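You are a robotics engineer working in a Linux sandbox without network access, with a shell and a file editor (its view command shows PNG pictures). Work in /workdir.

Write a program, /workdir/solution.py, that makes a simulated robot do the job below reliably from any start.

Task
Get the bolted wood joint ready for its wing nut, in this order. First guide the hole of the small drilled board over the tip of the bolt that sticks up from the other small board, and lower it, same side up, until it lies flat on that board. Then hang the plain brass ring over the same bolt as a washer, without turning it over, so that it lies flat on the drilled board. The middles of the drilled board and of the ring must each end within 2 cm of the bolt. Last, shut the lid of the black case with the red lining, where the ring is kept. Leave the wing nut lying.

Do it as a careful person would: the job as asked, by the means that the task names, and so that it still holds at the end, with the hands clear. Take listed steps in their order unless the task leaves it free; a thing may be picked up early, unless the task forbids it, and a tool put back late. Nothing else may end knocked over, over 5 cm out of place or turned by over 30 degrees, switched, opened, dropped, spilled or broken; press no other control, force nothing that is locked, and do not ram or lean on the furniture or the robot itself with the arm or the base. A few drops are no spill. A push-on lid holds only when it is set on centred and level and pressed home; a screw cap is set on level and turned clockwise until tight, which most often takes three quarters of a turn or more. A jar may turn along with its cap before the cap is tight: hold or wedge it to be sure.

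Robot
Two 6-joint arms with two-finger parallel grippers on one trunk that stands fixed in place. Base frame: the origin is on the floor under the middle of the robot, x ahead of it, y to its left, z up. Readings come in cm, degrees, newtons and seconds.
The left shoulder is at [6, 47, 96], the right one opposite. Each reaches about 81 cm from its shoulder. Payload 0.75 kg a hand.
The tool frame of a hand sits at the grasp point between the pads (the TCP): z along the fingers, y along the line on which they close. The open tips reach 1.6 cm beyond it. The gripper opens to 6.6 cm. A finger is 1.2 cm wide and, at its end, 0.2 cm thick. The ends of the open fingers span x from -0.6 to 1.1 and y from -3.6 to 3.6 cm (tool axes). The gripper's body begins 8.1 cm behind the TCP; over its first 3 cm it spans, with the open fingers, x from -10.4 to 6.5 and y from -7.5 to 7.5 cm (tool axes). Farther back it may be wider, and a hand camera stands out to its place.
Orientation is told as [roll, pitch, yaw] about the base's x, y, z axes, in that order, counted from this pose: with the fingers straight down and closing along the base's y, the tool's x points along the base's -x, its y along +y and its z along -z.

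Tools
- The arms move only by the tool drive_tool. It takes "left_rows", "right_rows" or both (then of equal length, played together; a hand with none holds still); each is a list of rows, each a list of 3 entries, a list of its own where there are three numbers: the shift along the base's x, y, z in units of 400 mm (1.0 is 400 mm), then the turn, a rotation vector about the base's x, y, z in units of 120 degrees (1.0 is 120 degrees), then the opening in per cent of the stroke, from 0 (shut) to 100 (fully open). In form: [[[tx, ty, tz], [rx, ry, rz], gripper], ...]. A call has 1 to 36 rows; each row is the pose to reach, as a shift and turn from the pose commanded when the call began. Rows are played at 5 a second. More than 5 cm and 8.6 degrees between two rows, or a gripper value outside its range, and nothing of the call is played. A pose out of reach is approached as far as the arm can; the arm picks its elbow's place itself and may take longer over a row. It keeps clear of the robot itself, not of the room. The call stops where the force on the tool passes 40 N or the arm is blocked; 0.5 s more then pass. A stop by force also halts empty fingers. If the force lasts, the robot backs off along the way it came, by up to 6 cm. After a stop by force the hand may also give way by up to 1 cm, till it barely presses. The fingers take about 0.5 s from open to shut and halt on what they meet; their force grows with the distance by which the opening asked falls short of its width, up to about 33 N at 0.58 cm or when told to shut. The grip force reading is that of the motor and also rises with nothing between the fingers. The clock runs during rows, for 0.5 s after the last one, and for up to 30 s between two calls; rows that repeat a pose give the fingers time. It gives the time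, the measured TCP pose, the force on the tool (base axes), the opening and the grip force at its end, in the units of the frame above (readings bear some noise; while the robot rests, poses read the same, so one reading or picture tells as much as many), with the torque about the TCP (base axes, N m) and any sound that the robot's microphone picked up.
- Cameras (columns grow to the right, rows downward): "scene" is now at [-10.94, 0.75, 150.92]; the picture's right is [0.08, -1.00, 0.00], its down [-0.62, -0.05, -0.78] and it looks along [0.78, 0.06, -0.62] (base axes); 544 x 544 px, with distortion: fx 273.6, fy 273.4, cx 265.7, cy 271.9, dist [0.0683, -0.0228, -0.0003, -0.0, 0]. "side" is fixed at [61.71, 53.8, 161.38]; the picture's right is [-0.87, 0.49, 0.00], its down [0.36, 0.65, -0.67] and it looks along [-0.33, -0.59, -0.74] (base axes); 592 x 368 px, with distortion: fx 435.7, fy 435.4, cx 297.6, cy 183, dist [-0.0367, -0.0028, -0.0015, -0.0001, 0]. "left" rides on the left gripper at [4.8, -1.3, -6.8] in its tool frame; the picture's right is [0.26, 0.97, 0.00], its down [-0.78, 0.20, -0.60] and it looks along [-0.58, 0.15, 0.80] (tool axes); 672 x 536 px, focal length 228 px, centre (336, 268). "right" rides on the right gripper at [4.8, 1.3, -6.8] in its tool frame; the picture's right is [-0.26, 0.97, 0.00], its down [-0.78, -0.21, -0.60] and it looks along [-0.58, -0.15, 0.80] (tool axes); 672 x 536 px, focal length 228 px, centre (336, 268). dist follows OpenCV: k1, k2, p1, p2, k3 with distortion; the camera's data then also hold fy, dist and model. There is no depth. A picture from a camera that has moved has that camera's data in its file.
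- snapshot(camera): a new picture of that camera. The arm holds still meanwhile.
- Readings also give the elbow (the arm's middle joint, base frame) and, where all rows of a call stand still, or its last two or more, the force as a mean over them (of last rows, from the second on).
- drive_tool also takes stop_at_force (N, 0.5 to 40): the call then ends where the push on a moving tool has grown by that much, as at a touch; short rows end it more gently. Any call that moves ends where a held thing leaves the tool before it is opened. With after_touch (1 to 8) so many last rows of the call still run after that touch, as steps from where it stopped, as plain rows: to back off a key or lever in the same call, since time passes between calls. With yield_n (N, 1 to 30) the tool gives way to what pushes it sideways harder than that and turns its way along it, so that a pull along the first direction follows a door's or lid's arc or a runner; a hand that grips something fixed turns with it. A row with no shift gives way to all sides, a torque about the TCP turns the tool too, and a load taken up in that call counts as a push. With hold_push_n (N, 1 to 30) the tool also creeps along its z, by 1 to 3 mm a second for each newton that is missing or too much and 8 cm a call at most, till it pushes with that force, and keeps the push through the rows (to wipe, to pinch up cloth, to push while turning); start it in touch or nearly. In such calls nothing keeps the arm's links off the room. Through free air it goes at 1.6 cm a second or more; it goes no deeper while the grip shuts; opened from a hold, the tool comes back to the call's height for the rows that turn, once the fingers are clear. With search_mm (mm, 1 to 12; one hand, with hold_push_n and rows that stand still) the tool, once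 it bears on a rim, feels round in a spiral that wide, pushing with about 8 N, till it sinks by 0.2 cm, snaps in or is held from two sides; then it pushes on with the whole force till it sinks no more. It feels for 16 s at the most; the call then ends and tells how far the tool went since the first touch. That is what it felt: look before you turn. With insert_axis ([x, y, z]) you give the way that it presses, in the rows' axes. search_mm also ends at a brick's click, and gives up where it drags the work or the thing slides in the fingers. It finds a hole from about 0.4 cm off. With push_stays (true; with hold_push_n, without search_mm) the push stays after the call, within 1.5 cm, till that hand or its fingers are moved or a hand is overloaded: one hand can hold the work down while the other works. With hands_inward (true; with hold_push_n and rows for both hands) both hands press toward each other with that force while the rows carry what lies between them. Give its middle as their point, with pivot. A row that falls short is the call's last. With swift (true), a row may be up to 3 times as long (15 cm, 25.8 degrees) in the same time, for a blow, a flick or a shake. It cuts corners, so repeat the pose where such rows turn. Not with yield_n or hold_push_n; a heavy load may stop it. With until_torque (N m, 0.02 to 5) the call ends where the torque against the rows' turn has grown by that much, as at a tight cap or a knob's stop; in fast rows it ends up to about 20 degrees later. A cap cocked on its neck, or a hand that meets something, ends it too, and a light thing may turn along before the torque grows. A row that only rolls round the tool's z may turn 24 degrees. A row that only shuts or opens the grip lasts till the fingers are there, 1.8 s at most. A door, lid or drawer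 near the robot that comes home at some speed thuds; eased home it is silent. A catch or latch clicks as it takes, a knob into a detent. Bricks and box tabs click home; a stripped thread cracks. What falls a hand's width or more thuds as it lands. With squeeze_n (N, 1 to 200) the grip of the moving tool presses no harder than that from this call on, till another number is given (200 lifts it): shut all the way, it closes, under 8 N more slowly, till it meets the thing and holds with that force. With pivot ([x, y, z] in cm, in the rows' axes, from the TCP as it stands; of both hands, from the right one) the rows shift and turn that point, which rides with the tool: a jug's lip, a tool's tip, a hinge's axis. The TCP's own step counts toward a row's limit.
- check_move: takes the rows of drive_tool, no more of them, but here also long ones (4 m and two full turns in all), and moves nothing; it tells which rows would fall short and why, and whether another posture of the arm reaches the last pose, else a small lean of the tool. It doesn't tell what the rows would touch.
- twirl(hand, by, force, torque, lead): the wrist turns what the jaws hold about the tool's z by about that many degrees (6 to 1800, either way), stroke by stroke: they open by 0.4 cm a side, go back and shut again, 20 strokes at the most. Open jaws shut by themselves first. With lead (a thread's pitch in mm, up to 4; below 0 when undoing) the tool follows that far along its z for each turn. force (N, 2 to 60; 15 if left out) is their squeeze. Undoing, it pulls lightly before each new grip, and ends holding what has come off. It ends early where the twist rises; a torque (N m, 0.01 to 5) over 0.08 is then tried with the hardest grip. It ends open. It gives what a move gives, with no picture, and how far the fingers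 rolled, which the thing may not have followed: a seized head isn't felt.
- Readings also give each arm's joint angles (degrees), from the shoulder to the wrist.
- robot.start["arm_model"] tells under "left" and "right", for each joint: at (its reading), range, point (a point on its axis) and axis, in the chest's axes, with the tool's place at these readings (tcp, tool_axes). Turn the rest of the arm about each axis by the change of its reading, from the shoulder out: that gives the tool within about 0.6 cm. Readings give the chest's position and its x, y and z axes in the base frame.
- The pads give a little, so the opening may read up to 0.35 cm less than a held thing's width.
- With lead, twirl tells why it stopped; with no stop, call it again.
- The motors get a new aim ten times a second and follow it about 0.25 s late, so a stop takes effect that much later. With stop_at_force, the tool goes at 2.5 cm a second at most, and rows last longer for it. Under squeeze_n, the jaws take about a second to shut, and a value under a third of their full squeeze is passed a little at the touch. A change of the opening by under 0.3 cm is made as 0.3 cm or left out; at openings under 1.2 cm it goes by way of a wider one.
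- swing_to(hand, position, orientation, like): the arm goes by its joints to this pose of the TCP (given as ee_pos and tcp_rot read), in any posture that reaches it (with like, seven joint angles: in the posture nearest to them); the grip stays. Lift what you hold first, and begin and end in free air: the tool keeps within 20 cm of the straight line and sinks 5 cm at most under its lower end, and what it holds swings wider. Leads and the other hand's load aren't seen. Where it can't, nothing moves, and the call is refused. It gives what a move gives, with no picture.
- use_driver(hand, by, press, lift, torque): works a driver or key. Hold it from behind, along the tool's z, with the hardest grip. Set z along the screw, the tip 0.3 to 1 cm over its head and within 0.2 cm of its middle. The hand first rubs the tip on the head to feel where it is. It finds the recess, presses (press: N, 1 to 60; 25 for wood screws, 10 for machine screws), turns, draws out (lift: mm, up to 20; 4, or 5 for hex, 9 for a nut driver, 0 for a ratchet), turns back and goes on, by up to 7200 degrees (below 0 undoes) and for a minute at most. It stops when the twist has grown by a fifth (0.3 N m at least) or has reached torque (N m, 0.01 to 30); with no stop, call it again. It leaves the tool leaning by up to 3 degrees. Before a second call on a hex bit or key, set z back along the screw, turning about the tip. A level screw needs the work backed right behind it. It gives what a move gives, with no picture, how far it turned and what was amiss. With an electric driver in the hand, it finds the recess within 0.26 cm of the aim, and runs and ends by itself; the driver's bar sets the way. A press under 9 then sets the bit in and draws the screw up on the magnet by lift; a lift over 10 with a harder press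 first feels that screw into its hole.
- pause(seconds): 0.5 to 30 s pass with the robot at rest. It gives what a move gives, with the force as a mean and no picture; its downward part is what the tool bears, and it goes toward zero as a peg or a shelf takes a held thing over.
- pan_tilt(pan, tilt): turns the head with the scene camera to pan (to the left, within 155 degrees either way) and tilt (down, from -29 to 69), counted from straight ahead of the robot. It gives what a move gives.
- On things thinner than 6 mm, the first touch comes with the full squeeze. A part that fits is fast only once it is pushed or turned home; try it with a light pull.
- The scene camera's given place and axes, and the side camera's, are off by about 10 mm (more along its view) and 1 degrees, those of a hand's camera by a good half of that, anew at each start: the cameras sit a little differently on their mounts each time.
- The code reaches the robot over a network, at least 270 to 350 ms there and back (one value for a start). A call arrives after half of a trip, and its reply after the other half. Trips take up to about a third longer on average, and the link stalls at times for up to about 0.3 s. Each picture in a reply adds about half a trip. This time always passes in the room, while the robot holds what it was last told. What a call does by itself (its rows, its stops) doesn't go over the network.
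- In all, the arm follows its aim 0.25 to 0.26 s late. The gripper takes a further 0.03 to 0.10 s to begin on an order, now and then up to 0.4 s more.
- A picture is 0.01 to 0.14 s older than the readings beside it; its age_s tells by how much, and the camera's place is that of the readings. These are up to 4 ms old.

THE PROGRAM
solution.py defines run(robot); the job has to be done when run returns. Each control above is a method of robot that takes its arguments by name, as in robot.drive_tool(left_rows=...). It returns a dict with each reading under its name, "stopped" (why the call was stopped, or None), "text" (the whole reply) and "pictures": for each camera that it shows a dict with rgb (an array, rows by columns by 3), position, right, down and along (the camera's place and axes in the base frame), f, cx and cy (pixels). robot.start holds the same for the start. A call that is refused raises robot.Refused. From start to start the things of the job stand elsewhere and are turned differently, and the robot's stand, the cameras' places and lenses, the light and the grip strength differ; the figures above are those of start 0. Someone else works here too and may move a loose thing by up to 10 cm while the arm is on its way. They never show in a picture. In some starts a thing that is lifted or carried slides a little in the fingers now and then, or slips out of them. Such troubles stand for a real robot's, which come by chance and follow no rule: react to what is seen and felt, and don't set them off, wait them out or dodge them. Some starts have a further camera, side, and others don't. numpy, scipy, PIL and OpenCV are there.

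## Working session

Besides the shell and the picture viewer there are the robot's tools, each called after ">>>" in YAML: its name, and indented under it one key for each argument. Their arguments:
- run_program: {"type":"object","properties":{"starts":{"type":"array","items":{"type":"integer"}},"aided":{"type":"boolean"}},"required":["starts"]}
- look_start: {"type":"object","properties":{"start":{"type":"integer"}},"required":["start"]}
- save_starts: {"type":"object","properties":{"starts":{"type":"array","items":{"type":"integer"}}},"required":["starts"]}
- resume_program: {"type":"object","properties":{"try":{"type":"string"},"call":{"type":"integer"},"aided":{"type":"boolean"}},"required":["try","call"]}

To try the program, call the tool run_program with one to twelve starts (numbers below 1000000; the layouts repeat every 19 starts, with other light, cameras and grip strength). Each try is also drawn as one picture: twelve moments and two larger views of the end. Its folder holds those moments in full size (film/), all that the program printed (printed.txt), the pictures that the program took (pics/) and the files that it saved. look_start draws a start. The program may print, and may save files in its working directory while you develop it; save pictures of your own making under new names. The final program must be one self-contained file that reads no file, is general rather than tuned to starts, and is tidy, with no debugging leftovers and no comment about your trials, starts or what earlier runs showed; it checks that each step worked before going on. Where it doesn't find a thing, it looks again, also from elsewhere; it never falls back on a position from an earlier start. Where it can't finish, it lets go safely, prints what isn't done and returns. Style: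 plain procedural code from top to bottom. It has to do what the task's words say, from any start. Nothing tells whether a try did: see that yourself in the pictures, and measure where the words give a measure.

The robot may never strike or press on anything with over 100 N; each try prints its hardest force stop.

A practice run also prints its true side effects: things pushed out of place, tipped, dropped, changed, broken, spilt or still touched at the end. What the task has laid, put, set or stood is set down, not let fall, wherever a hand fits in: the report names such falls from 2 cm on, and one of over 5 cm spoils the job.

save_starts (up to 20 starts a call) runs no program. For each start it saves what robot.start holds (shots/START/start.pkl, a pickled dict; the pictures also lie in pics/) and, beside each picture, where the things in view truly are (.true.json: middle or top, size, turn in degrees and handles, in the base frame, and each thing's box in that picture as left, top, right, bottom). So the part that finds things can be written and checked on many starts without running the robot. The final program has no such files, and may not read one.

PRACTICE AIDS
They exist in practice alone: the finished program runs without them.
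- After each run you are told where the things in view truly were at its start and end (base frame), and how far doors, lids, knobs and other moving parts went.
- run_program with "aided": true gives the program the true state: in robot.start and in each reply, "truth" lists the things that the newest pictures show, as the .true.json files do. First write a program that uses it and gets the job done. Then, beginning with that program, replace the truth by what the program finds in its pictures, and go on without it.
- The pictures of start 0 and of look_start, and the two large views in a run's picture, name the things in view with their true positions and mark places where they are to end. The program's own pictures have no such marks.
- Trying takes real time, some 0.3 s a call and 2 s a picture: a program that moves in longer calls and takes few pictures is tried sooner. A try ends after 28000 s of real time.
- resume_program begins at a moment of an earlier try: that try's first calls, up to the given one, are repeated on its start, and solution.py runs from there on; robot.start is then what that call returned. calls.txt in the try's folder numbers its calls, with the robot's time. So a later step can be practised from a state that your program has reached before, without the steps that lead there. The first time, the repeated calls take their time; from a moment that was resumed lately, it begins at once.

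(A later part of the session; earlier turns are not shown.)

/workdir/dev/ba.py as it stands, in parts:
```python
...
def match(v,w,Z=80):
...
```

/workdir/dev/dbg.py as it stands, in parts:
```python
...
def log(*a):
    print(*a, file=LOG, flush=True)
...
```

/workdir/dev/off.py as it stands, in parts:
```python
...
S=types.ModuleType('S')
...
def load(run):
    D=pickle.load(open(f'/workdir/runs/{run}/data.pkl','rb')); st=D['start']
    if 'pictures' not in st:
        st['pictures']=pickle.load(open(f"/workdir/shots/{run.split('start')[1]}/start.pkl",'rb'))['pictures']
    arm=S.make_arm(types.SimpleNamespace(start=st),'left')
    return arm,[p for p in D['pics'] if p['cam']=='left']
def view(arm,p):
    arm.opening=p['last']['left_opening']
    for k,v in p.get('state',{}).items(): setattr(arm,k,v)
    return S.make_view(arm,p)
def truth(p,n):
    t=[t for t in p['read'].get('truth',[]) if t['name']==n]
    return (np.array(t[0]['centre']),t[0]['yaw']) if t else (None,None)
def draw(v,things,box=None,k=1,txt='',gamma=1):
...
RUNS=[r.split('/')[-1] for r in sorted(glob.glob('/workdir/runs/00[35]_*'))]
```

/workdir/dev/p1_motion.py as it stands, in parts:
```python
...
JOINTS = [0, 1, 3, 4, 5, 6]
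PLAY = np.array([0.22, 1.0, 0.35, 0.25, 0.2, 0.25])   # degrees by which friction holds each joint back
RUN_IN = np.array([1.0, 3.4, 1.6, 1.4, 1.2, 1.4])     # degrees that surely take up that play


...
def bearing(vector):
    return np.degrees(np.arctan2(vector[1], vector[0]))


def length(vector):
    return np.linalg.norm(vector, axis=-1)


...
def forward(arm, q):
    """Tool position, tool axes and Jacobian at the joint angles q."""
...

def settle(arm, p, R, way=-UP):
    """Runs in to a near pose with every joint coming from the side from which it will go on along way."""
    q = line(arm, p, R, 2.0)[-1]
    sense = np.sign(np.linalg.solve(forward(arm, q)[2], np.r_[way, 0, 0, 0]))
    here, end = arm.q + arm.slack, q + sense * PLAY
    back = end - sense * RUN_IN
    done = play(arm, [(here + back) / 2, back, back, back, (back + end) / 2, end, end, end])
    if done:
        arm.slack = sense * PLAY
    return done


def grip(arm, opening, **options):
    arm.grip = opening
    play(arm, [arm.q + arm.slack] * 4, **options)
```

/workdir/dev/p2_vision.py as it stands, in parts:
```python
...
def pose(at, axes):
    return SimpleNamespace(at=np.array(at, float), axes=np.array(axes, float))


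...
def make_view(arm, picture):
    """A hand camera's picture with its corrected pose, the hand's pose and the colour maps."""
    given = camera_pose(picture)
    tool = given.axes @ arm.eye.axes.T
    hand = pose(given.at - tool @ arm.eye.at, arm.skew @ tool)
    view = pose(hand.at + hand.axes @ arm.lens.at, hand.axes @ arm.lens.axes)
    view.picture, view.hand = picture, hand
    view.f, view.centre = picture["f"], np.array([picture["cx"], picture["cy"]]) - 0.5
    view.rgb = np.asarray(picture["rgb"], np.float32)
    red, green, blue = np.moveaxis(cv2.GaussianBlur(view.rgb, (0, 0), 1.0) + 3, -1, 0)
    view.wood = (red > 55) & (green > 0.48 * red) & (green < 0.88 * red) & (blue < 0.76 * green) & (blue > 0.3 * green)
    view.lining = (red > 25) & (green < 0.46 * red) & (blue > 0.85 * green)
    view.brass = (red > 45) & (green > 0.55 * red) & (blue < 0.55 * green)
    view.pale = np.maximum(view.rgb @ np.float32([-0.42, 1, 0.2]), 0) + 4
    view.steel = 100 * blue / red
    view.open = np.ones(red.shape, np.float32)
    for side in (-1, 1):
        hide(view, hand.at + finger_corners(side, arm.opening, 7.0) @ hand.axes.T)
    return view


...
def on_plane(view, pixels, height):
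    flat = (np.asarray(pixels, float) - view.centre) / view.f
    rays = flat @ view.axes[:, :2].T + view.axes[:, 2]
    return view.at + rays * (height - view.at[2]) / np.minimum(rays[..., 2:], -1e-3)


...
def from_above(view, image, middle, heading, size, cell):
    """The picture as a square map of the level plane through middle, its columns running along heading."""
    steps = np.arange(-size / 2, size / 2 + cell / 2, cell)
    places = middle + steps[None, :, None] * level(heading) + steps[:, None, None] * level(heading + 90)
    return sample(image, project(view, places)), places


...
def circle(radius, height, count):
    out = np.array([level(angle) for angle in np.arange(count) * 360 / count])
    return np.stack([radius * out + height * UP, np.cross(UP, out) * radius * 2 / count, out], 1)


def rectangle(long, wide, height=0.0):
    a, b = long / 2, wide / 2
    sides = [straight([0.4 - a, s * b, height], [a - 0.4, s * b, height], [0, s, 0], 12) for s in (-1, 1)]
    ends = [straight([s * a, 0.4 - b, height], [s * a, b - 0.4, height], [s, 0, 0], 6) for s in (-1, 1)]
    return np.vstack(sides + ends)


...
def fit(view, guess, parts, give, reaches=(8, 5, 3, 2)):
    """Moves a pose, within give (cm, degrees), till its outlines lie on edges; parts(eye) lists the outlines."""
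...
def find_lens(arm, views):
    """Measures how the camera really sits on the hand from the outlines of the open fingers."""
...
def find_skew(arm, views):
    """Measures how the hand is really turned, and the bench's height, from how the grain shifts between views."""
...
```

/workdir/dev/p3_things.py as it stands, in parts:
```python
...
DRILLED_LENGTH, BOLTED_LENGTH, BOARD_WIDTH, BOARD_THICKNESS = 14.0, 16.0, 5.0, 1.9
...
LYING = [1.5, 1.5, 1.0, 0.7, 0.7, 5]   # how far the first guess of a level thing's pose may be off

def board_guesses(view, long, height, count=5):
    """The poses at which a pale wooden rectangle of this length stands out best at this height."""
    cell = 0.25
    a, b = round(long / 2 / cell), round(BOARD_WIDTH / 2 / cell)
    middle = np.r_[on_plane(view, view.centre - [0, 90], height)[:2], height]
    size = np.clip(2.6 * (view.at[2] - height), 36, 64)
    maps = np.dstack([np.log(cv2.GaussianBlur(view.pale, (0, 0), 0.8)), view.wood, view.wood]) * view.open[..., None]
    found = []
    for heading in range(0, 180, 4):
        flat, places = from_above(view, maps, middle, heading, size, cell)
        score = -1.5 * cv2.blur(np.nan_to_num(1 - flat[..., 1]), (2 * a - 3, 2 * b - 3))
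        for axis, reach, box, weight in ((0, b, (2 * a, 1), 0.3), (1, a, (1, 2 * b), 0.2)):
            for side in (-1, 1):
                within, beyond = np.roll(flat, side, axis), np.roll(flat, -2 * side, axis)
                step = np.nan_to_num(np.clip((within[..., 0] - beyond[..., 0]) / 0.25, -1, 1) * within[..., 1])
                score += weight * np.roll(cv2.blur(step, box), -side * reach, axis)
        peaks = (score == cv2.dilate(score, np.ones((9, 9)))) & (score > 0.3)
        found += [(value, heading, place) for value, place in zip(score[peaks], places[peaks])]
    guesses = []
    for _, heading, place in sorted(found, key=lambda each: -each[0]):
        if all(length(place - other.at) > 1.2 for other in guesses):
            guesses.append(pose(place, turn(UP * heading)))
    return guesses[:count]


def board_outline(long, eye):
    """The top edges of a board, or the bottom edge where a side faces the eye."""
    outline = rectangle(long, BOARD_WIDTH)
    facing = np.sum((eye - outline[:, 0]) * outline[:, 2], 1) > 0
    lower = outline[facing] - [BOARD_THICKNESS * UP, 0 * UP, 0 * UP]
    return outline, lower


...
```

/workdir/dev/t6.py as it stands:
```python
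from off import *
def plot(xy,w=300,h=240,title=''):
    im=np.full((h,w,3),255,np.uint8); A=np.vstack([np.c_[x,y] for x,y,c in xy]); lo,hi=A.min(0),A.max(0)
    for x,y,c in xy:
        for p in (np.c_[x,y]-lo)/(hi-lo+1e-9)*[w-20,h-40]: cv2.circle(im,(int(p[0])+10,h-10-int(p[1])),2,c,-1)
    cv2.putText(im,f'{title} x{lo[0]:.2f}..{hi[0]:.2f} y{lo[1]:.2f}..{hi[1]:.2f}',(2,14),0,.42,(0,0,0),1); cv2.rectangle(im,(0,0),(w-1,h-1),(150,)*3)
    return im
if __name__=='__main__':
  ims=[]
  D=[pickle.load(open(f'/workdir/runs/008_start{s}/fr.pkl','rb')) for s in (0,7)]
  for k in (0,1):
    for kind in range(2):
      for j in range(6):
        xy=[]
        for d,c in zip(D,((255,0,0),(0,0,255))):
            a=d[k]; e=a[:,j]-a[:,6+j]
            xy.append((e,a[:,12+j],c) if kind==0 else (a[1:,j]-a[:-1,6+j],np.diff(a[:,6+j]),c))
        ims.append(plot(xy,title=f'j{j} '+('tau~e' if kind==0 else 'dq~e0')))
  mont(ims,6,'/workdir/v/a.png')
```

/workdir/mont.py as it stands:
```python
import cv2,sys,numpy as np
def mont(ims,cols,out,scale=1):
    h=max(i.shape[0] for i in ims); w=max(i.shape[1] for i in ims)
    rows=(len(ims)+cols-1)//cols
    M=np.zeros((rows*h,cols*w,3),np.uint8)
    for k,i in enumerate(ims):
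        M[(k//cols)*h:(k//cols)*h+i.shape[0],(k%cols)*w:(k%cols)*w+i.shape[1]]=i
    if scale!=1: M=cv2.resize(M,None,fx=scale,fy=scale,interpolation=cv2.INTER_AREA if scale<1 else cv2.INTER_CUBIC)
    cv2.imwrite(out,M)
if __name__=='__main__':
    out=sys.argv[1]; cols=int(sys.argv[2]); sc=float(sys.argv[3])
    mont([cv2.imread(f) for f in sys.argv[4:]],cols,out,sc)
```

View /workdir/v/a.png

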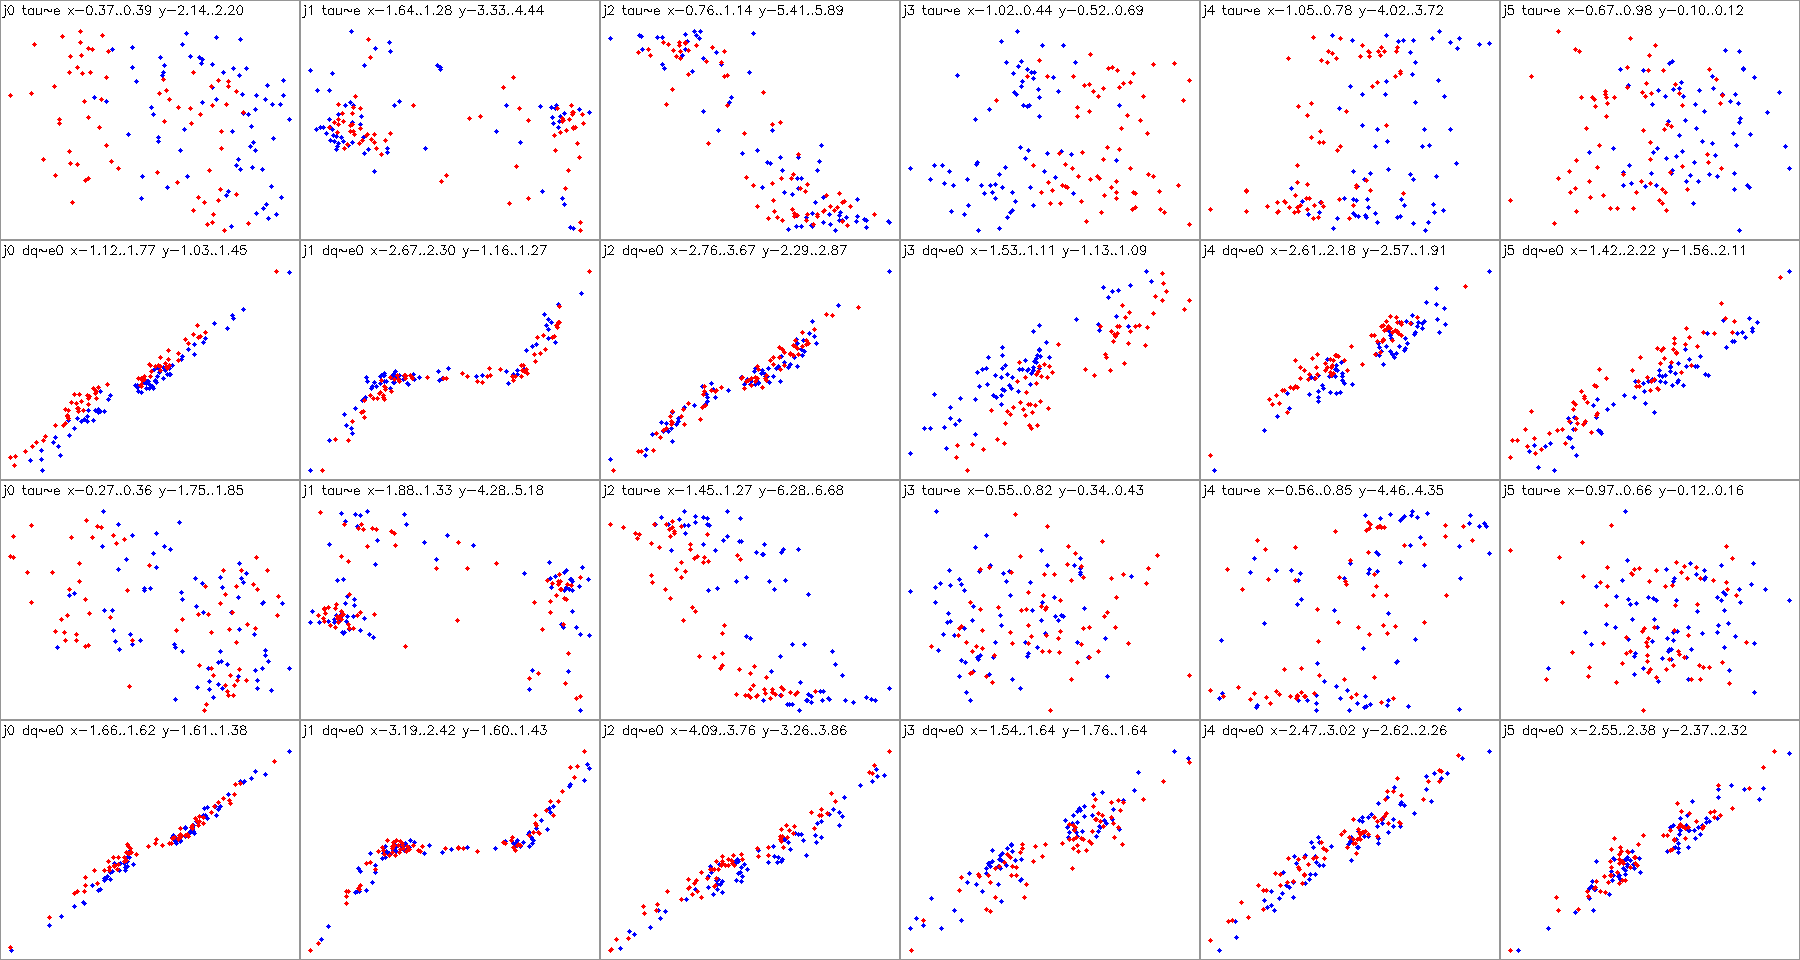

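```bash
cd /workdir/dev && cat > t7.py <<'E'
from off import *
from t6 import plot
from scipy.optimize import least_squares
arm,_=load('007_start0')
ims=[]
for s in (0,7):
  for k in (0,1):
    a=pickle.load(open(f'/workdir/runs/008_start{s}/fr.pkl','rb'))[k]
    c,q=a[:,:6],a[:,6:12]
    def pred(x): return np.clip(q[:-1],c[1:]-x[6:12]-x[:6],c[1:]-x[6:12]+x[:6])
    x=least_squares(lambda x:(pred(x)-q[1:]).ravel(),np.r_[S.PLAY*.5,np.zeros(6)]).x
    r=q[1:]-pred(x); J=S.forward(arm,q.mean(0))[2]; rc=r@J.T
    print(s,k,'play',x[:6],'off',x[6:],'res',r.std(0),'cart',rc.std(0),'ac',np.array([np.corrcoef(rc[1:,i],rc[:-1,i])[0,1] for i in range(6)]))
    print('   read-vs-ik',(a[:,20:26]-q).std(0),(a[:,20:26]-q).mean(0))
    if s==0: print(np.corrcoef(r.T))
    for j in range(6): ims.append(plot([(np.arange(len(r)),r[:,j],(0,0,0))],title=f'j{j}',h=160))
mont(ims,6,'/workdir/v/a.png')
E
python t7.py
```

```text
0 0 play [0.12 1.22 0.48 0.1  0.14 0.13] off [ 0.17 -0.23  0.23 -0.5   0.12  0.41] res [0.07 0.09 0.2  0.18 0.25 0.22] cart [0.05 0.06 0.09 0.16 0.15 0.13] ac [-0.11  0.03 -0.05 -0.17  0.05  0.24]
   read-vs-ik [0.04 0.04 0.06 0.05 0.06 0.07] [ 0.03 -0.02  0.03 -0.01 -0.01  0.02]
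[[ 1.    0.06 -0.02 -0.5   0.16  0.45]
 [ 0.06  1.   -0.55  0.21  0.51 -0.15]
 [-0.02 -0.55  1.   -0.45 -0.79  0.43]
 [-0.5   0.21 -0.45  1.    0.46 -0.77]
 [ 0.16  0.51 -0.79  0.46  1.   -0.43]
 [ 0.45 -0.15  0.43 -0.77 -0.43  1.  ]]
0 1 play [0.11 1.36 0.49 0.1  0.16 0.14] off [ 0.12 -0.21  0.09 -0.08  0.2   0.01] res [0.07 0.09 0.34 0.23 0.3  0.25] cart [0.05 0.07 0.19 0.19 0.14 0.12] ac [-0.06  0.2  -0.01  0.15 -0.17  0.06]
   read-vs-ik [0.03 0.05 0.07 0.07 0.07 0.08] [ 0.02 -0.02  0.01 -0.   -0.    0.  ]
[[ 1.    0.05  0.02 -0.77  0.08  0.71]
 [ 0.05  1.   -0.31  0.11  0.32 -0.13]
 [ 0.02 -0.31  1.   -0.29 -0.85  0.29]
 [-0.77  0.11 -0.29  1.    0.18 -0.85]
 [ 0.08  0.32 -0.85  0.18  1.   -0.2 ]
 [ 0.71 -0.13  0.29 -0.85 -0.2   1.  ]]
7 0 play [0.17 1.16 0.42 0.1  0.2  0.12] off [-0.01 -0.08  0.18  0.01 -0.27  0.04] res [0.06 0.08 0.19 0.19 0.2  0.25] cart [0.05 0.04 0.08 0.15 0.13 0.14] ac [ 0.08  0.05  0.25 -0.09 -0.09  0.03]
   read-vs-ik [0.03 0.04 0.06 0.06 0.06 0.07] [ 0.01  0.01 -0.03 -0.01  0.03  0.02]
7 1 play [0.18 1.34 0.43 0.13 0.2  0.13] off [ 0.05 -0.3  -0.39  0.09  0.07 -0.11] res [0.06 0.08 0.25 0.24 0.24 0.26] cart [0.05 0.06 0.15 0.16 0.14 0.13] ac [-0.04 -0.01 -0.04  0.12  0.01  0.07]
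   read-vs-ik [0.03 0.04 0.06 0.07 0.07 0.08] [ 0.01  0.01 -0.03  0.    0.02  0.  ]
```

```bash
cd /workdir && python - <<'E'
import pickle,cv2,numpy as np
from mont import mont
ims=[]
for run,i in (('005_start7',8),('005_start1',8),('005_start17',8),('005_start2',8)):
    p=pickle.load(open(f'runs/{run}/data.pkl','rb'))['pics'][i]
    raw=np.asarray(p['rgb']).astype(np.float32)[150:370,220:440]
    rgb=cv2.GaussianBlur(raw,(0,0),1.0)+4
    R,G,B=np.moveaxis(np.log(rgb),-1,0); r,gg,b=np.moveaxis(raw,-1,0)
    g=lambda a,lo,hi:cv2.cvtColor((np.clip((a-lo)/(hi-lo),0,1)*255).astype(np.uint8),8)
    ims+=[(255*(raw[...,::-1]/255)**.7).astype(np.uint8),g(G-B,-.3,1.3),g((G-R)+.5*(G-B),-.3,.3),g(gg-b,-10,80),g(r-1.5*gg+.5*b,0,60)]
mont(ims,5,'v/a.png',1.7)
E
```

```text
(no output)
```

View /workdir/v/a.png

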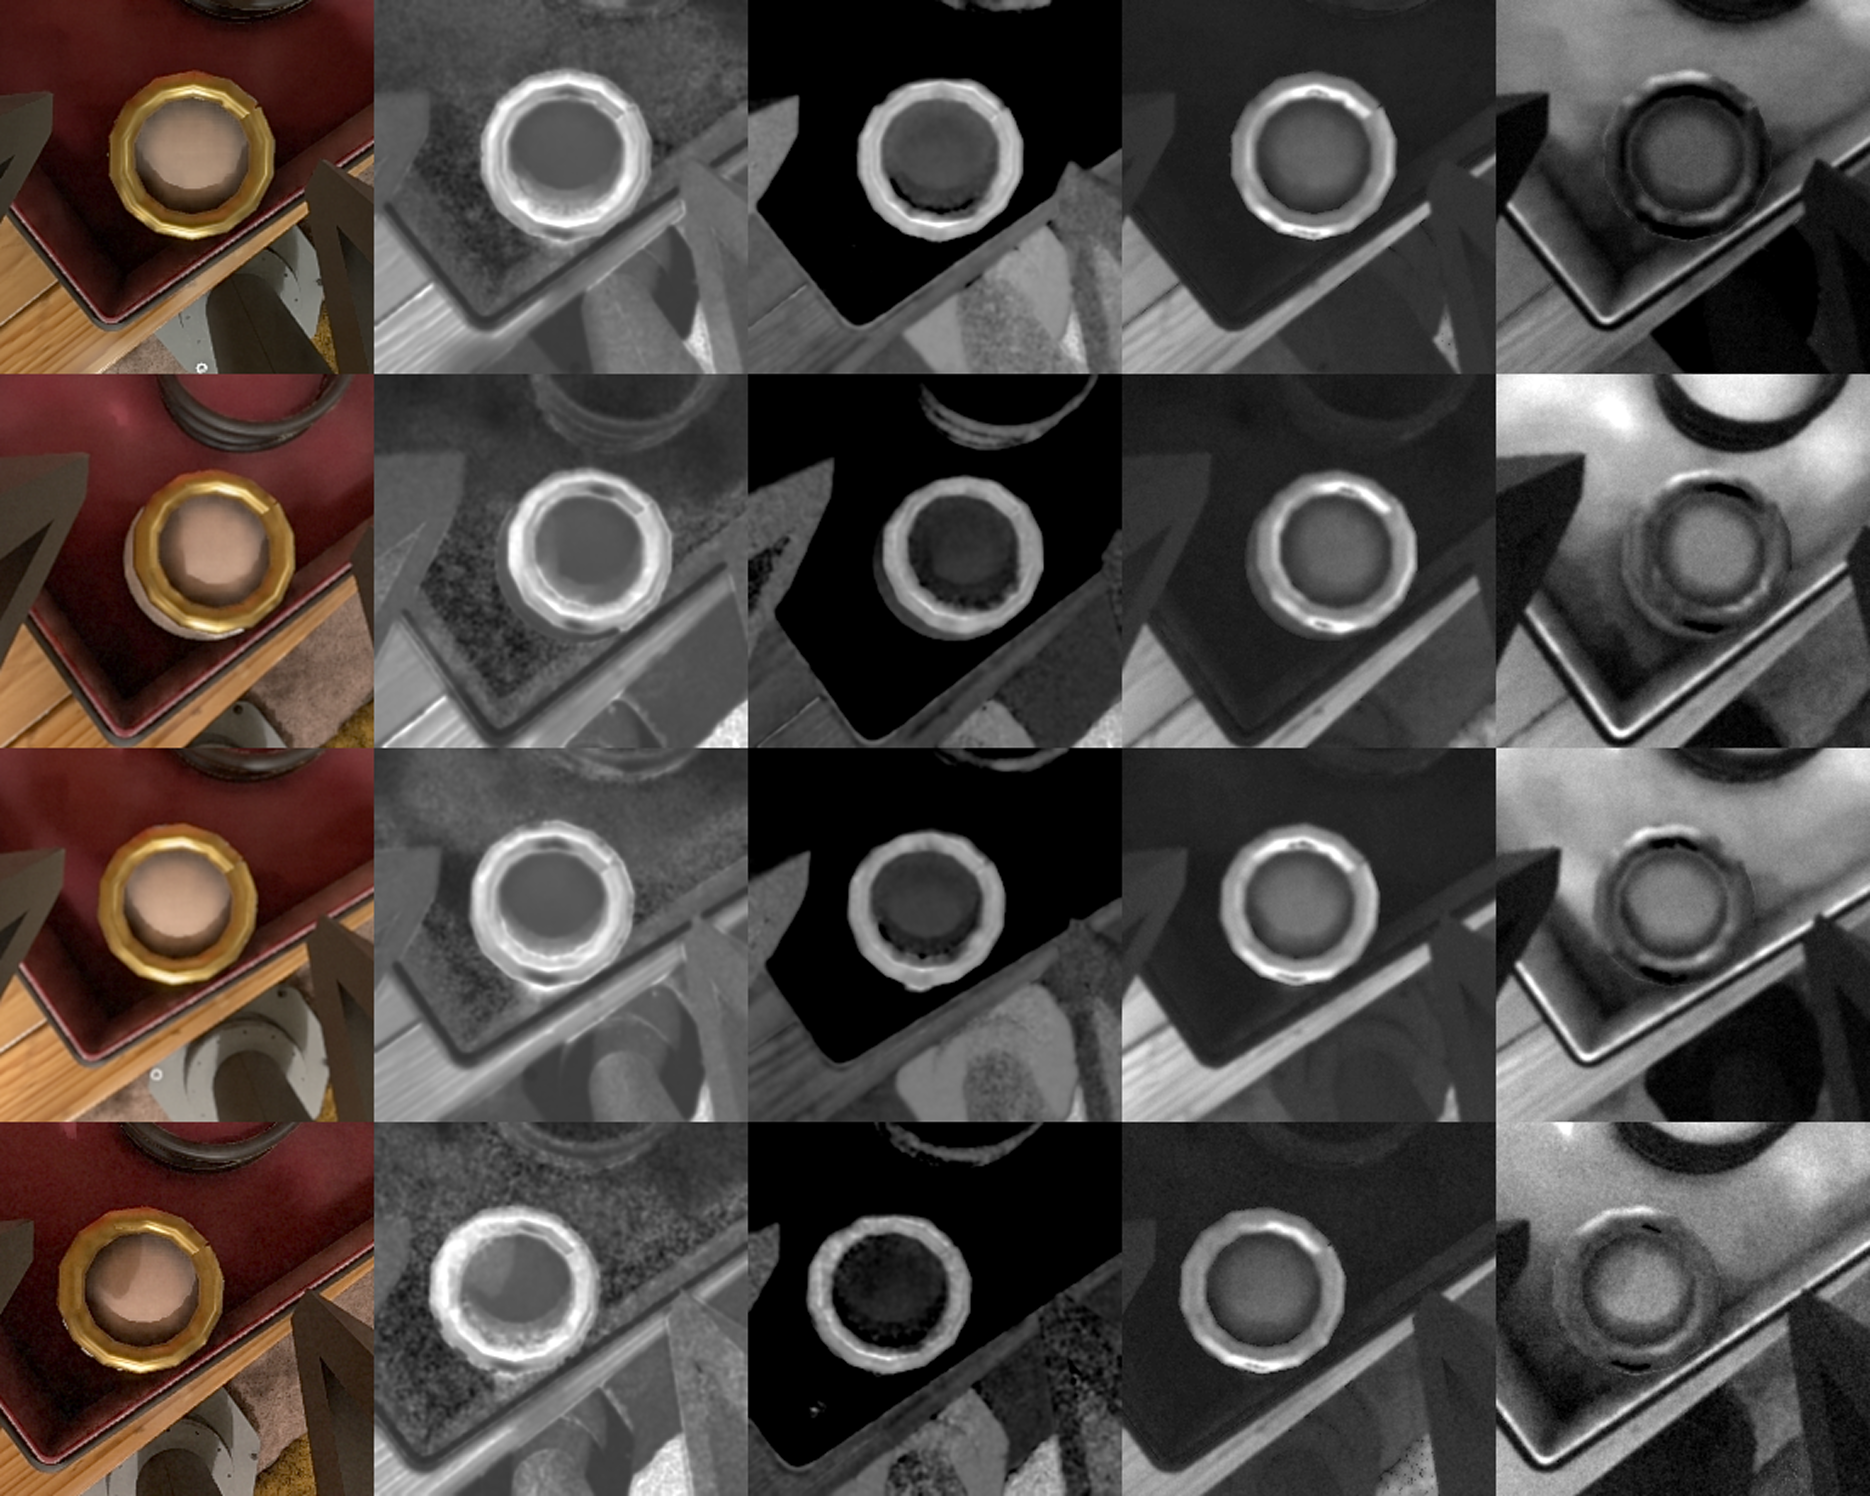

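```bash
cd /workdir/dev && python - <<'E'
s=open('p1_motion.py').read()
s=s.replace("[0.22, 1.0, 0.35, 0.25, 0.2, 0.25]","[0.14, 1.22, 0.44, 0.1, 0.16, 0.12]")
a=s.index("def settle("); b=s.index("def grip(")
s=s[:a]+s[b:]
s=s.replace("RUN_IN = np.array([1.0, 3.4, 1.6, 1.4, 1.2, 1.4])     # degrees that surely take up that play\n","")
open('p1_motion.py','w').write(s)
s=open('p2_vision.py').read()
s=s.replace("""    view.brass = (red > 45) & (green > 0.55 * red) & (blue < 0.55 * green)
""","""    gold = np.log(green / red) + 0.5 * np.log(green / blue)
    view.gold = np.clip(gold - (np.median(gold[view.wood]) if view.wood.any() else -0.1), -0.1, 0.4) * (red > 40)
    view.crimson = np.maximum(view.rgb @ np.float32([1, -2, 1]), 0) + 8
""")
open('p2_vision.py','w').write(s)
s=open('p3_things.py').read()
a=s.index("def board_guesses("); b=s.index("    found = []")
s=s[:a]+'''def rectangle_guesses(view, image, inside, long, wide, height, count=5):
    """The poses at which a bright rectangle stands out best on the level plane at this height."""
    cell = 0.25
    a, b = round(long / 2 / cell), round(wide / 2 / cell)
    middle = np.r_[on_plane(view, view.centre - [0, 90], height)[:2], height]
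    size = np.clip(2.6 * (view.at[2] - height), 2.5 * long, 64)
    maps = np.dstack([np.log(cv2.GaussianBlur(image, (0, 0), 0.8)), inside, inside]) * view.open[..., None]
'''+s[b:]
s=s.replace("def board_outline(","""def board_guesses(view, long, height):
    return rectangle_guesses(view, view.pale, view.wood, long, BOARD_WIDTH, height)


def board_outline(""")
s=s.replace("LYING =","RING_RADIUS, RING_BORE, RING_THICKNESS = 2.76, 2.0, 1.1\nCASE_LENGTH, CASE_WIDTH, CASE_HEIGHT = 19.8, 14.8, 5.0   # measured over the lining\nLYING =")
s+='''

def ring_guess(view, height):
    """The pose at which a golden ring stands out best on the level plane at this height, with its score."""
    cell = 0.15
    middle = np.r_[on_plane(view, view.centre - [0, 90], height)[:2], height]
    flat, places = from_above(view, view.gold * view.open, middle, 0, np.clip(2.6 * (view.at[2] - height), 24, 64), cell)
    flat = np.clip(np.nan_to_num(flat), 0, 0.2) / 0.2
    radius = length(np.mgrid[-25:26, -25:26].T * cell)
    bands = [(radius > low) & (radius < high) for low, high in ((RING_BORE + 0.1, RING_RADIUS - 0.1), (1.0, 1.7), (3.1, 3.7))]
    score = cv2.filter2D(flat, -1, sum(weight * band / band.sum() for weight, band in zip((1, -0.6, -0.6), bands)))
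    guess = pose(places.reshape(-1, 3)[score.argmax()], np.eye(3))
    guess.score = score.max()
    return guess


def fit_ring(view, guess, image, give=(1.5, 1.5, 1.5, 0.7, 0.7, 0.01), reaches=(8, 5, 3, 2)):
    image = image * view.open
    return fit(view, guess, lambda eye: [(image, view.gold > 0.08, circle(RING_RADIUS, 0, 42))], give, reaches)


def fit_case(view, guess, give=LYING, reaches=(10, 6, 3, 2)):
    crimson = view.crimson * view.open
    return fit(view, guess, lambda eye: [(crimson, crimson > 25, rectangle(CASE_LENGTH, CASE_WIDTH))], give, reaches)
'''
open('p3_things.py','w').write(s)
E
cat > t8.py <<'E'
from off import *
ims=[]
for run in RUNS[4:]:
    arm,P=load(run); S.find_lens(arm,[view(arm,p) for p in P[:3]])
    for k in range(2): S.find_skew(arm,[view(arm,p) for p in P[:3]])
    for i in (2,6,7,8):
        v=view(arm,P[i]); G=S.rectangle_guesses(v,v.crimson,v.lining,S.CASE_LENGTH,S.CASE_WIDTH,arm.bench+5)
        out=f'{run[4:]:8}{i} {len(G)}'; C=None
        if G: C=S.fit_case(v,G[0],[1.5,1.5,1.5,3,3,3]); out+=f' case {C.at-truth(P[i],"red-lined case")[0]} n{np.degrees(C.axes[:2,2])} m{C.match[0]:.2f} s{C.shown[0]:.2f} {S.bearing(C.axes[:,0]):.0f}'
        g=S.ring_guess(v,arm.bench+5.5); r=S.fit_ring(v,g,v.rgb[...,1]-v.rgb[...,2]+20); r2=S.fit_ring(v,g,v.gold+.3)
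        out+=f' ring {g.score:.2f} m{r.match[0]:.2f} {r2.match[0]:.2f}'
        if C: out+=f' {(r.at-C.at)@C.axes} {(r2.at-C.at)@C.axes[:,2]:.2f}'
        print(out)
        if i in(2,8): ims.append(draw(v,[C,r],(60,0,612,400),.8,out[:10]))
mont(ims[:12],4,'/workdir/v/a.png')
E
python t8.py
```

```text
start1  2 0 ring 0.40 m0.86 0.76
start1  6 0 ring 0.28 m0.93 0.95
start1  7 0 ring 0.34 m1.00 0.90
start1  8 0 ring 0.37 m0.98 0.81
start15 2 0 ring 0.17 m0.12 0.17
start15 6 0 ring 0.46 m0.98 0.98
start15 7 0 ring 0.56 m0.98 0.93
start15 8 0 ring 0.56 m0.93 0.76
start17 2 0 ring 0.34 m0.90 0.89
start17 6 0 ring 0.41 m0.95 0.95
start17 7 0 ring 0.45 m0.95 0.83
start17 8 0 ring 0.55 m0.95 0.86
start2  2 0 ring 0.17 m0.19 0.19
start2  6 0 ring 0.46 m1.00 0.98
start2  7 0 ring 0.49 m1.00 1.00
start2  8 0 ring 0.50 m0.88 0.86
start4  2 0 ring 0.17 m0.06 0.19
start4  6 0 ring 0.43 m1.00 1.00
start4  7 0 ring 0.47 m0.98 0.95
start4  8 0 ring 0.51 m0.95 0.86
start6  2 0 ring 0.17 m0.10 0.17
start6  6 0 ring 0.37 m0.98 1.00
start6  7 0 ring 0.39 m1.00 0.95
start6  8 0 ring 0.44 m0.98 0.88
start7  2 0 ring 0.17 m0.07 0.17
start7  6 0 ring 0.48 m1.00 1.00
start7  7 0 ring 0.56 m1.00 0.98
start7  8 0 ring 0.64 m0.81 0.88
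start8  2 0 ring 0.36 m0.98 0.98
start8  6 0 ring 0.42 m1.00 0.98
start8  7 0 ring 0.44 m1.00 0.98
start8  8 0 ring 0.46 m0.86 0.79
```

```bash
cd /workdir/dev && python - <<'E'
s=open('p3_things.py').read()
s=s.replace("def fit_case(","""def case_guesses(view, height):
    return rectangle_guesses(view, cv2.blur(view.crimson * view.lining, (3, 3)) + 10, ~view.wood, CASE_LENGTH, CASE_WIDTH, height, 3)


def fit_case(""")
open('p3_things.py','w').write(s)
s=open('t8.py').read()
s=s.replace("S.rectangle_guesses(v,v.crimson,v.lining,S.CASE_LENGTH,S.CASE_WIDTH,arm.bench+5)","S.case_guesses(v,arm.bench+5)")
open('t8.py','w').write(s)
E
python t8.py
```

```text
start1  2 0 ring 0.40 m0.86 0.76
start1  6 2 case [ 1.38 -2.48  3.17] n[ 1.41 -3.71] m0.56 s0.94 177 ring 0.28 m0.93 0.95 [ 6.11 -4.99 -3.17] -3.33
start1  7 3 case [ 1.84 -1.81  2.98] n[1.97 0.5 ] m0.54 s0.78 -3 ring 0.34 m1.00 0.90 [-6.73  5.06 -1.84] -2.08
start1  8 0 ring 0.37 m0.98 0.81
start15 2 0 ring 0.17 m0.12 0.17
start15 6 2 case [-0.48 -0.44  2.59] n[0.71 0.51] m1.00 s0.67 87 ring 0.46 m0.98 0.98 [ 3.53  3.96 -1.43] -1.80
start15 7 1 case [-0.45 -0.44  2.6 ] n[0.82 0.36] m1.00 s0.64 87 ring 0.56 m0.98 0.93 [ 3.96  4.34 -0.89] -1.08
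start15 8 1 case [-0.41 -0.42  2.58] n[0.83 0.31] m1.00 s0.53 87 ring 0.56 m0.93 0.76 [ 4.15  4.53 -0.52] -0.68
start17 2 3 case [ 1.84 -6.15  1.45] n[-1.97  0.99] m0.35 s0.94 178 ring 0.34 m0.90 0.89 [ 6.54 -8.63 -1.56] -1.58
start17 6 3 case [-0.21  0.79  2.14] n[ 0.67 -0.45] m1.00 s0.81 88 ring 0.41 m0.95 0.95 [ 3.7   3.75 -1.77] -2.32
start17 7 1 case [-0.03  0.71  2.22] n[ 0.7  -0.35] m1.00 s0.75 88 ring 0.45 m0.95 0.83 [ 4.14  4.18 -1.12] -1.65
start17 8 1 case [0.01 0.67 2.26] n[ 0.65 -0.29] m1.00 s0.58 88 ring 0.55 m0.95 0.86 [ 4.35  4.38 -0.71] -0.98Traceback (most recent call last):
  File "/workdir/dev/t8.py", line 9, in <module>
    if G: C=S.fit_case(v,G[0],[1.5,1.5,1.5,3,3,3]); out+=f' case {C.at-truth(P[i],"red-lined case")[0]} n{np.degrees(C.axes[:2,2])} m{C.match[0]:.2f} s{C.shown[0]:.2f} {S.bearing(C.axes[:,0]):.0f}'
                                                                  ~~~~^~~~~~~~~~~~~~~~~~~~~~~~~~~~~~~~
TypeError: unsupported operand type(s) for -: 'float' and 'NoneType'
```

View /workdir/v/a.png

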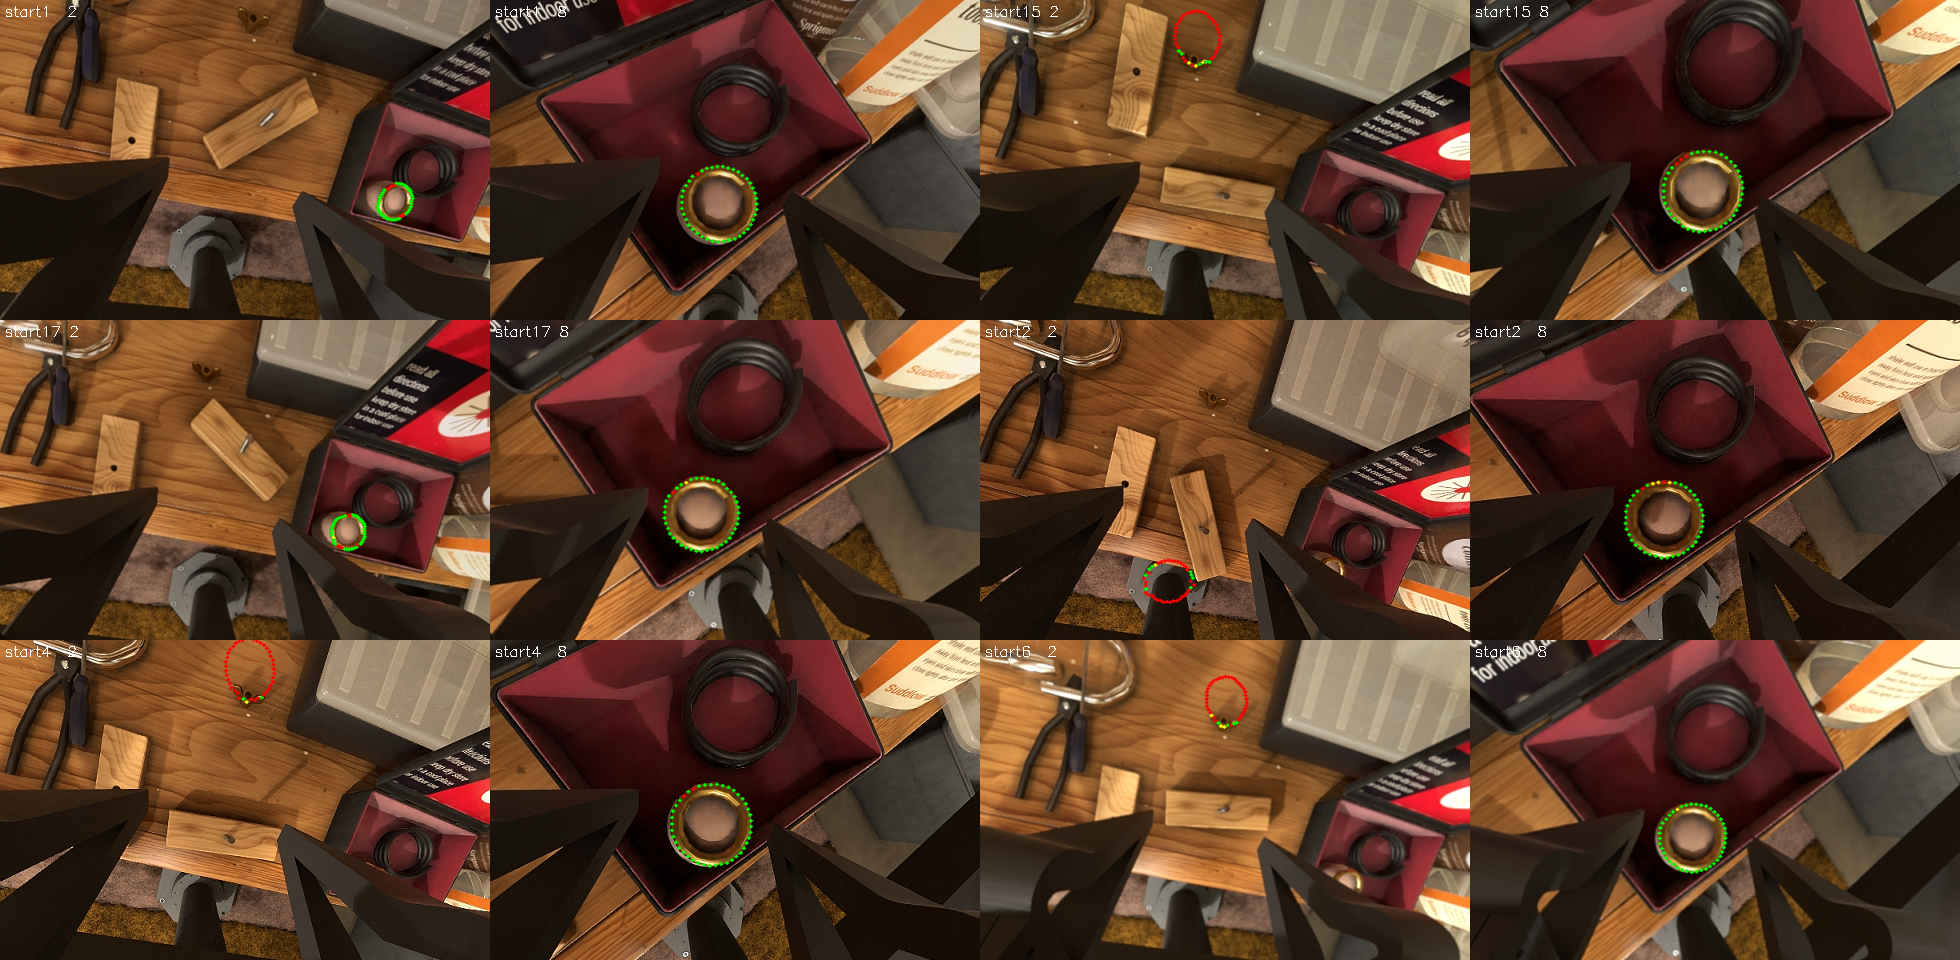

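```bash
cd /workdir/dev && cat > t9.py <<'E'
from off import *
from scipy.optimize import least_squares
for run in RUNS[5:]:
    arm,P=load(run); S.find_lens(arm,[view(arm,p) for p in P[:3]])
    for k in range(2): S.find_skew(arm,[view(arm,p) for p in P[:3]])
    rows=[]
    for i in (6,7,8):
        v=view(arm,P[i]); G=S.case_guesses(v,arm.bench+5)
        if not G: continue
        C=S.fit_case(v,G[0],[1.5,1.5,1.5,3,3,3])
        if C.match[0]<.9: continue
        r=S.fit_ring(v,S.ring_guess(v,arm.bench+5.5),v.rgb[...,1]-v.rgb[...,2]+20,(3,3,3,.7,.7,.01))
        eye=(v.at-C.at)@C.axes; c=(r.at-C.at)@C.axes; k=(eye[2]-.45)/(eye[2]-c[2])
        rows.append(np.r_[eye+k*(c-eye),2.76*k])
    print(run,np.array(rows).ravel())
ims=[]
for s in (0,3,5,9):
    p=pickle.load(open(f'/workdir/runs/003_start{s}/data.pkl','rb'))['pics'][21]
    l,t,r,b=[x for x in p['read']['truth'] if x['name']=='brass ring'][0]['box']; cx,cy=(l+r)//2,(t+b)//2
    im=np.asarray(p['rgb'])[cy-100:cy+60,cx-90:cx+90,::-1][::-1,::-1]
    ims.append((255*(im/255)**.6).astype(np.uint8))
for run in ('005_start1','005_start17','005_start8','005_start15'):
    arm,P=load(run)
    p=max(P[:6],key=lambda p:max([(x['box'][2]-x['box'][0])*(x['box'][2]<660) for x in p['read']['truth'] if x['name']=='buffing pad']+[0]))
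    l,t,r,b=[x for x in p['read']['truth'] if x['name']=='buffing pad'][0]['box']; cx,cy=(l+r)//2,(t+b)//2
    im=cv2.getRectSubPix(np.asarray(p['rgb'])[...,::-1].copy(),(120,106),(float(cx),float(cy)))
    ims.append(cv2.resize((255*(im/255)**.6).astype(np.uint8),(180,160),interpolation=cv2.INTER_CUBIC))
mont(ims,4,'/workdir/v/a.png',2.5)
E
python t9.py
```

```text
005_start15 [4.17 4.28 0.45 2.52 4.24 4.33 0.45 2.53 4.28 4.39 0.45 2.54]
005_start17 [4.2  4.27 0.45 2.49 4.27 4.32 0.45 2.51 4.34 4.37 0.45 2.53]
005_start2 [4.21 4.25 0.45 2.52 4.26 4.29 0.45 2.53 4.3  4.31 0.45 2.55]
005_start4 [4.19 4.26 0.45 2.5  4.25 4.32 0.45 2.52]
005_start6 [4.18 4.33 0.45 2.48 4.21 4.32 0.45 2.51 4.24 4.37 0.45 2.53]
005_start7 [4.22 4.28 0.45 2.51 4.27 4.32 0.45 2.51 4.32 4.34 0.45 2.55]
005_start8 [4.22 4.24 0.45 2.51 4.28 4.3  0.45 2.53 4.32 4.32 0.45 2.55]Traceback (most recent call last):
  File "/workdir/dev/t9.py", line 19, in <module>
    l,t,r,b=[x for x in p['read']['truth'] if x['name']=='brass ring'][0]['box']; cx,cy=(l+r)//2,(t+b)//2
            ~~~~~~~~~~~~~~~~~~~~~~~~~~~~~~~~~~~~~~~~~~~~~~~~~~~~~~~~~~~~~^^^^^^^
KeyError: 'box'
```

View /workdir/v/a.png

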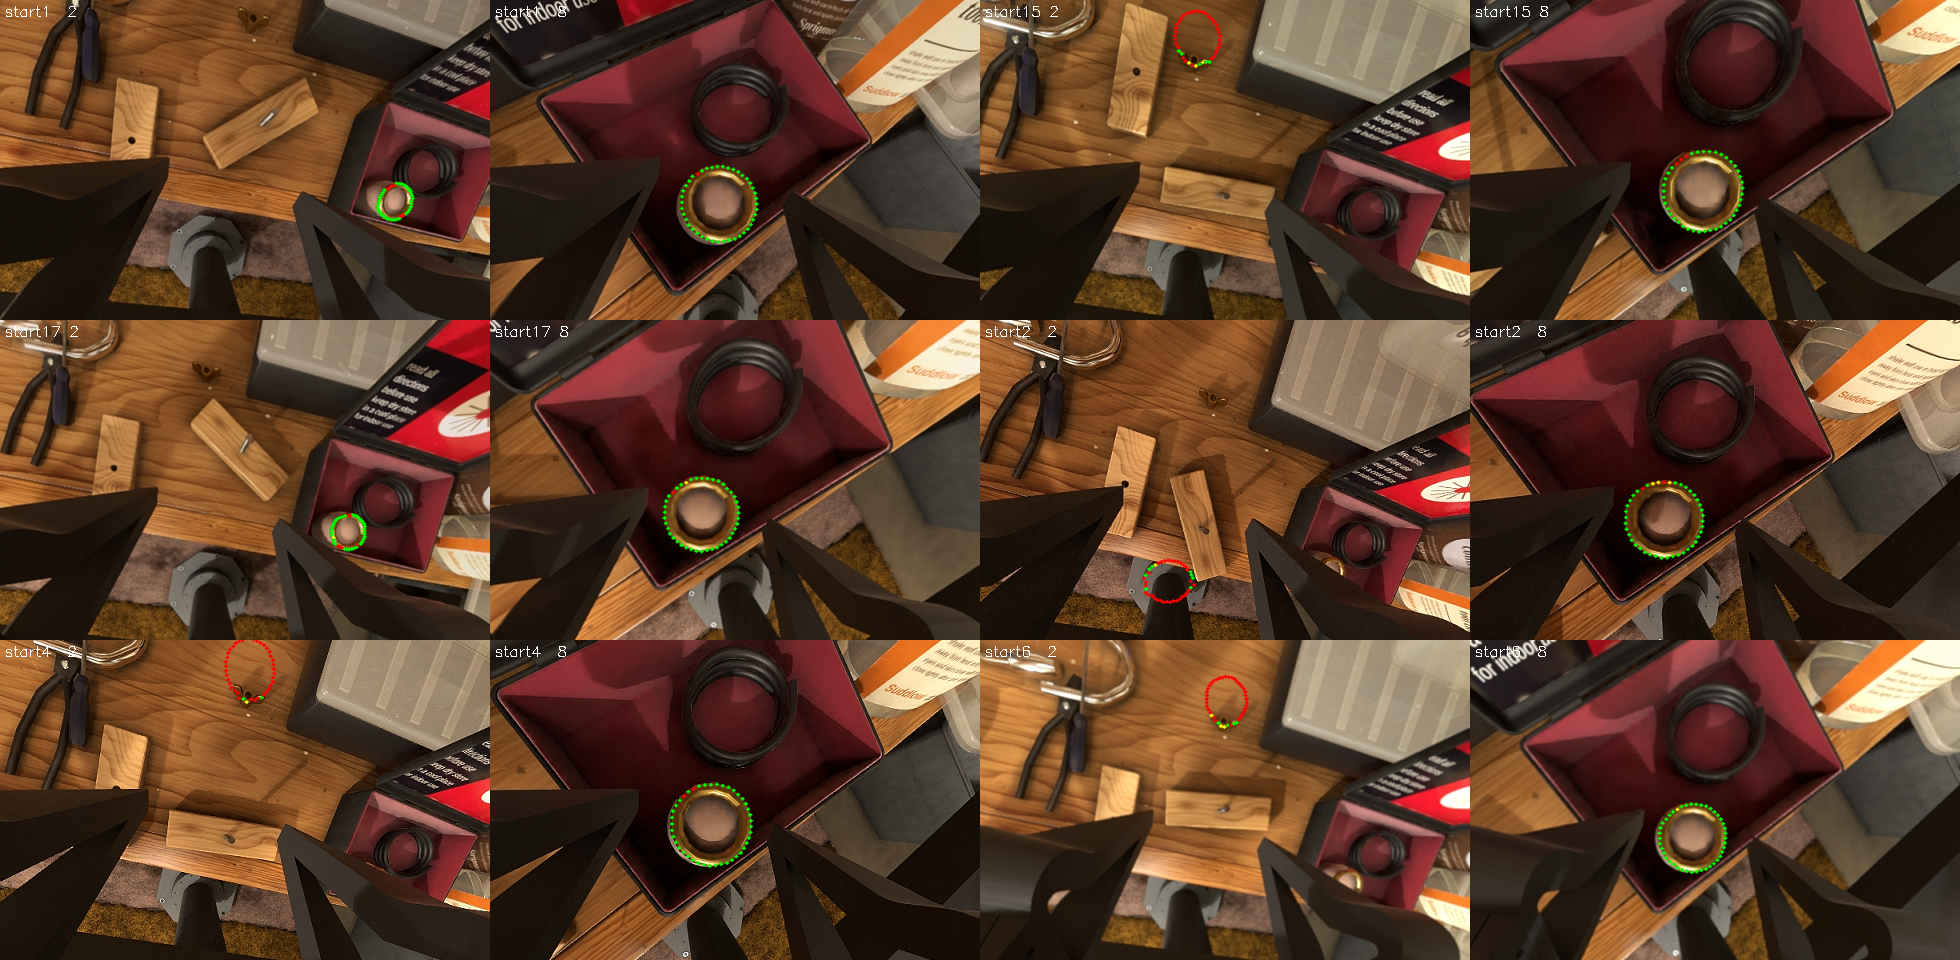

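```bash
cd /workdir/dev && cat > t9.py <<'E'
from off import *
ims=[]
def px(p,P):
    X=np.array([p['right'],p['down'],p['along']])@(np.array(P)-p['position']); return p['f']*X[:2]/X[2]+[p['cx'],p['cy']],X[2]
for s in (0,3,5):
    p=pickle.load(open(f'/workdir/runs/003_start{s}/data.pkl','rb'))['pics'][21]
    c,_=px(p,truth(p,'brass ring')[0])
    im=cv2.getRectSubPix(np.asarray(p['rgb'])[...,::-1].copy(),(200,180),(c[0],c[1]-15))[::-1,::-1]
    ims.append((255*(im/255)**.6).astype(np.uint8))
for run,i in (('003_start0',11),('005_start17',5),('005_start15',3)):
    p=load(run)[1][i]; c,_=px(p,truth(p,'buffing pad')[0])
    im=cv2.getRectSubPix(np.asarray(p['rgb'])[...,::-1].copy(),(140,126),(c[0]+10,c[1]))
    ims.append(cv2.resize((255*(im/255)**.6).astype(np.uint8),(200,180),interpolation=cv2.INTER_CUBIC))
mont(ims,3,'/workdir/v/a.png',2)
E
python t9.py && echo ok
```

```text
Traceback (most recent call last):
  File "/workdir/dev/t9.py", line 11, in <module>
    p=load(run)[1][i]; c,_=px(p,truth(p,'buffing pad')[0])
                           ~~^^^^^^^^^^^^^^^^^^^^^^^^^^^^^
  File "/workdir/dev/t9.py", line 4, in px
    X=np.array([p['right'],p['down'],p['along']])@(np.array(P)-p['position']); return p['f']*X[:2]/X[2]+[p['cx'],p['cy']],X[2]
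                                                   ~~~~~~~~~~~^~~~~~~~~~~~~~
TypeError: unsupported operand type(s) for -: 'NoneType' and 'float'
```

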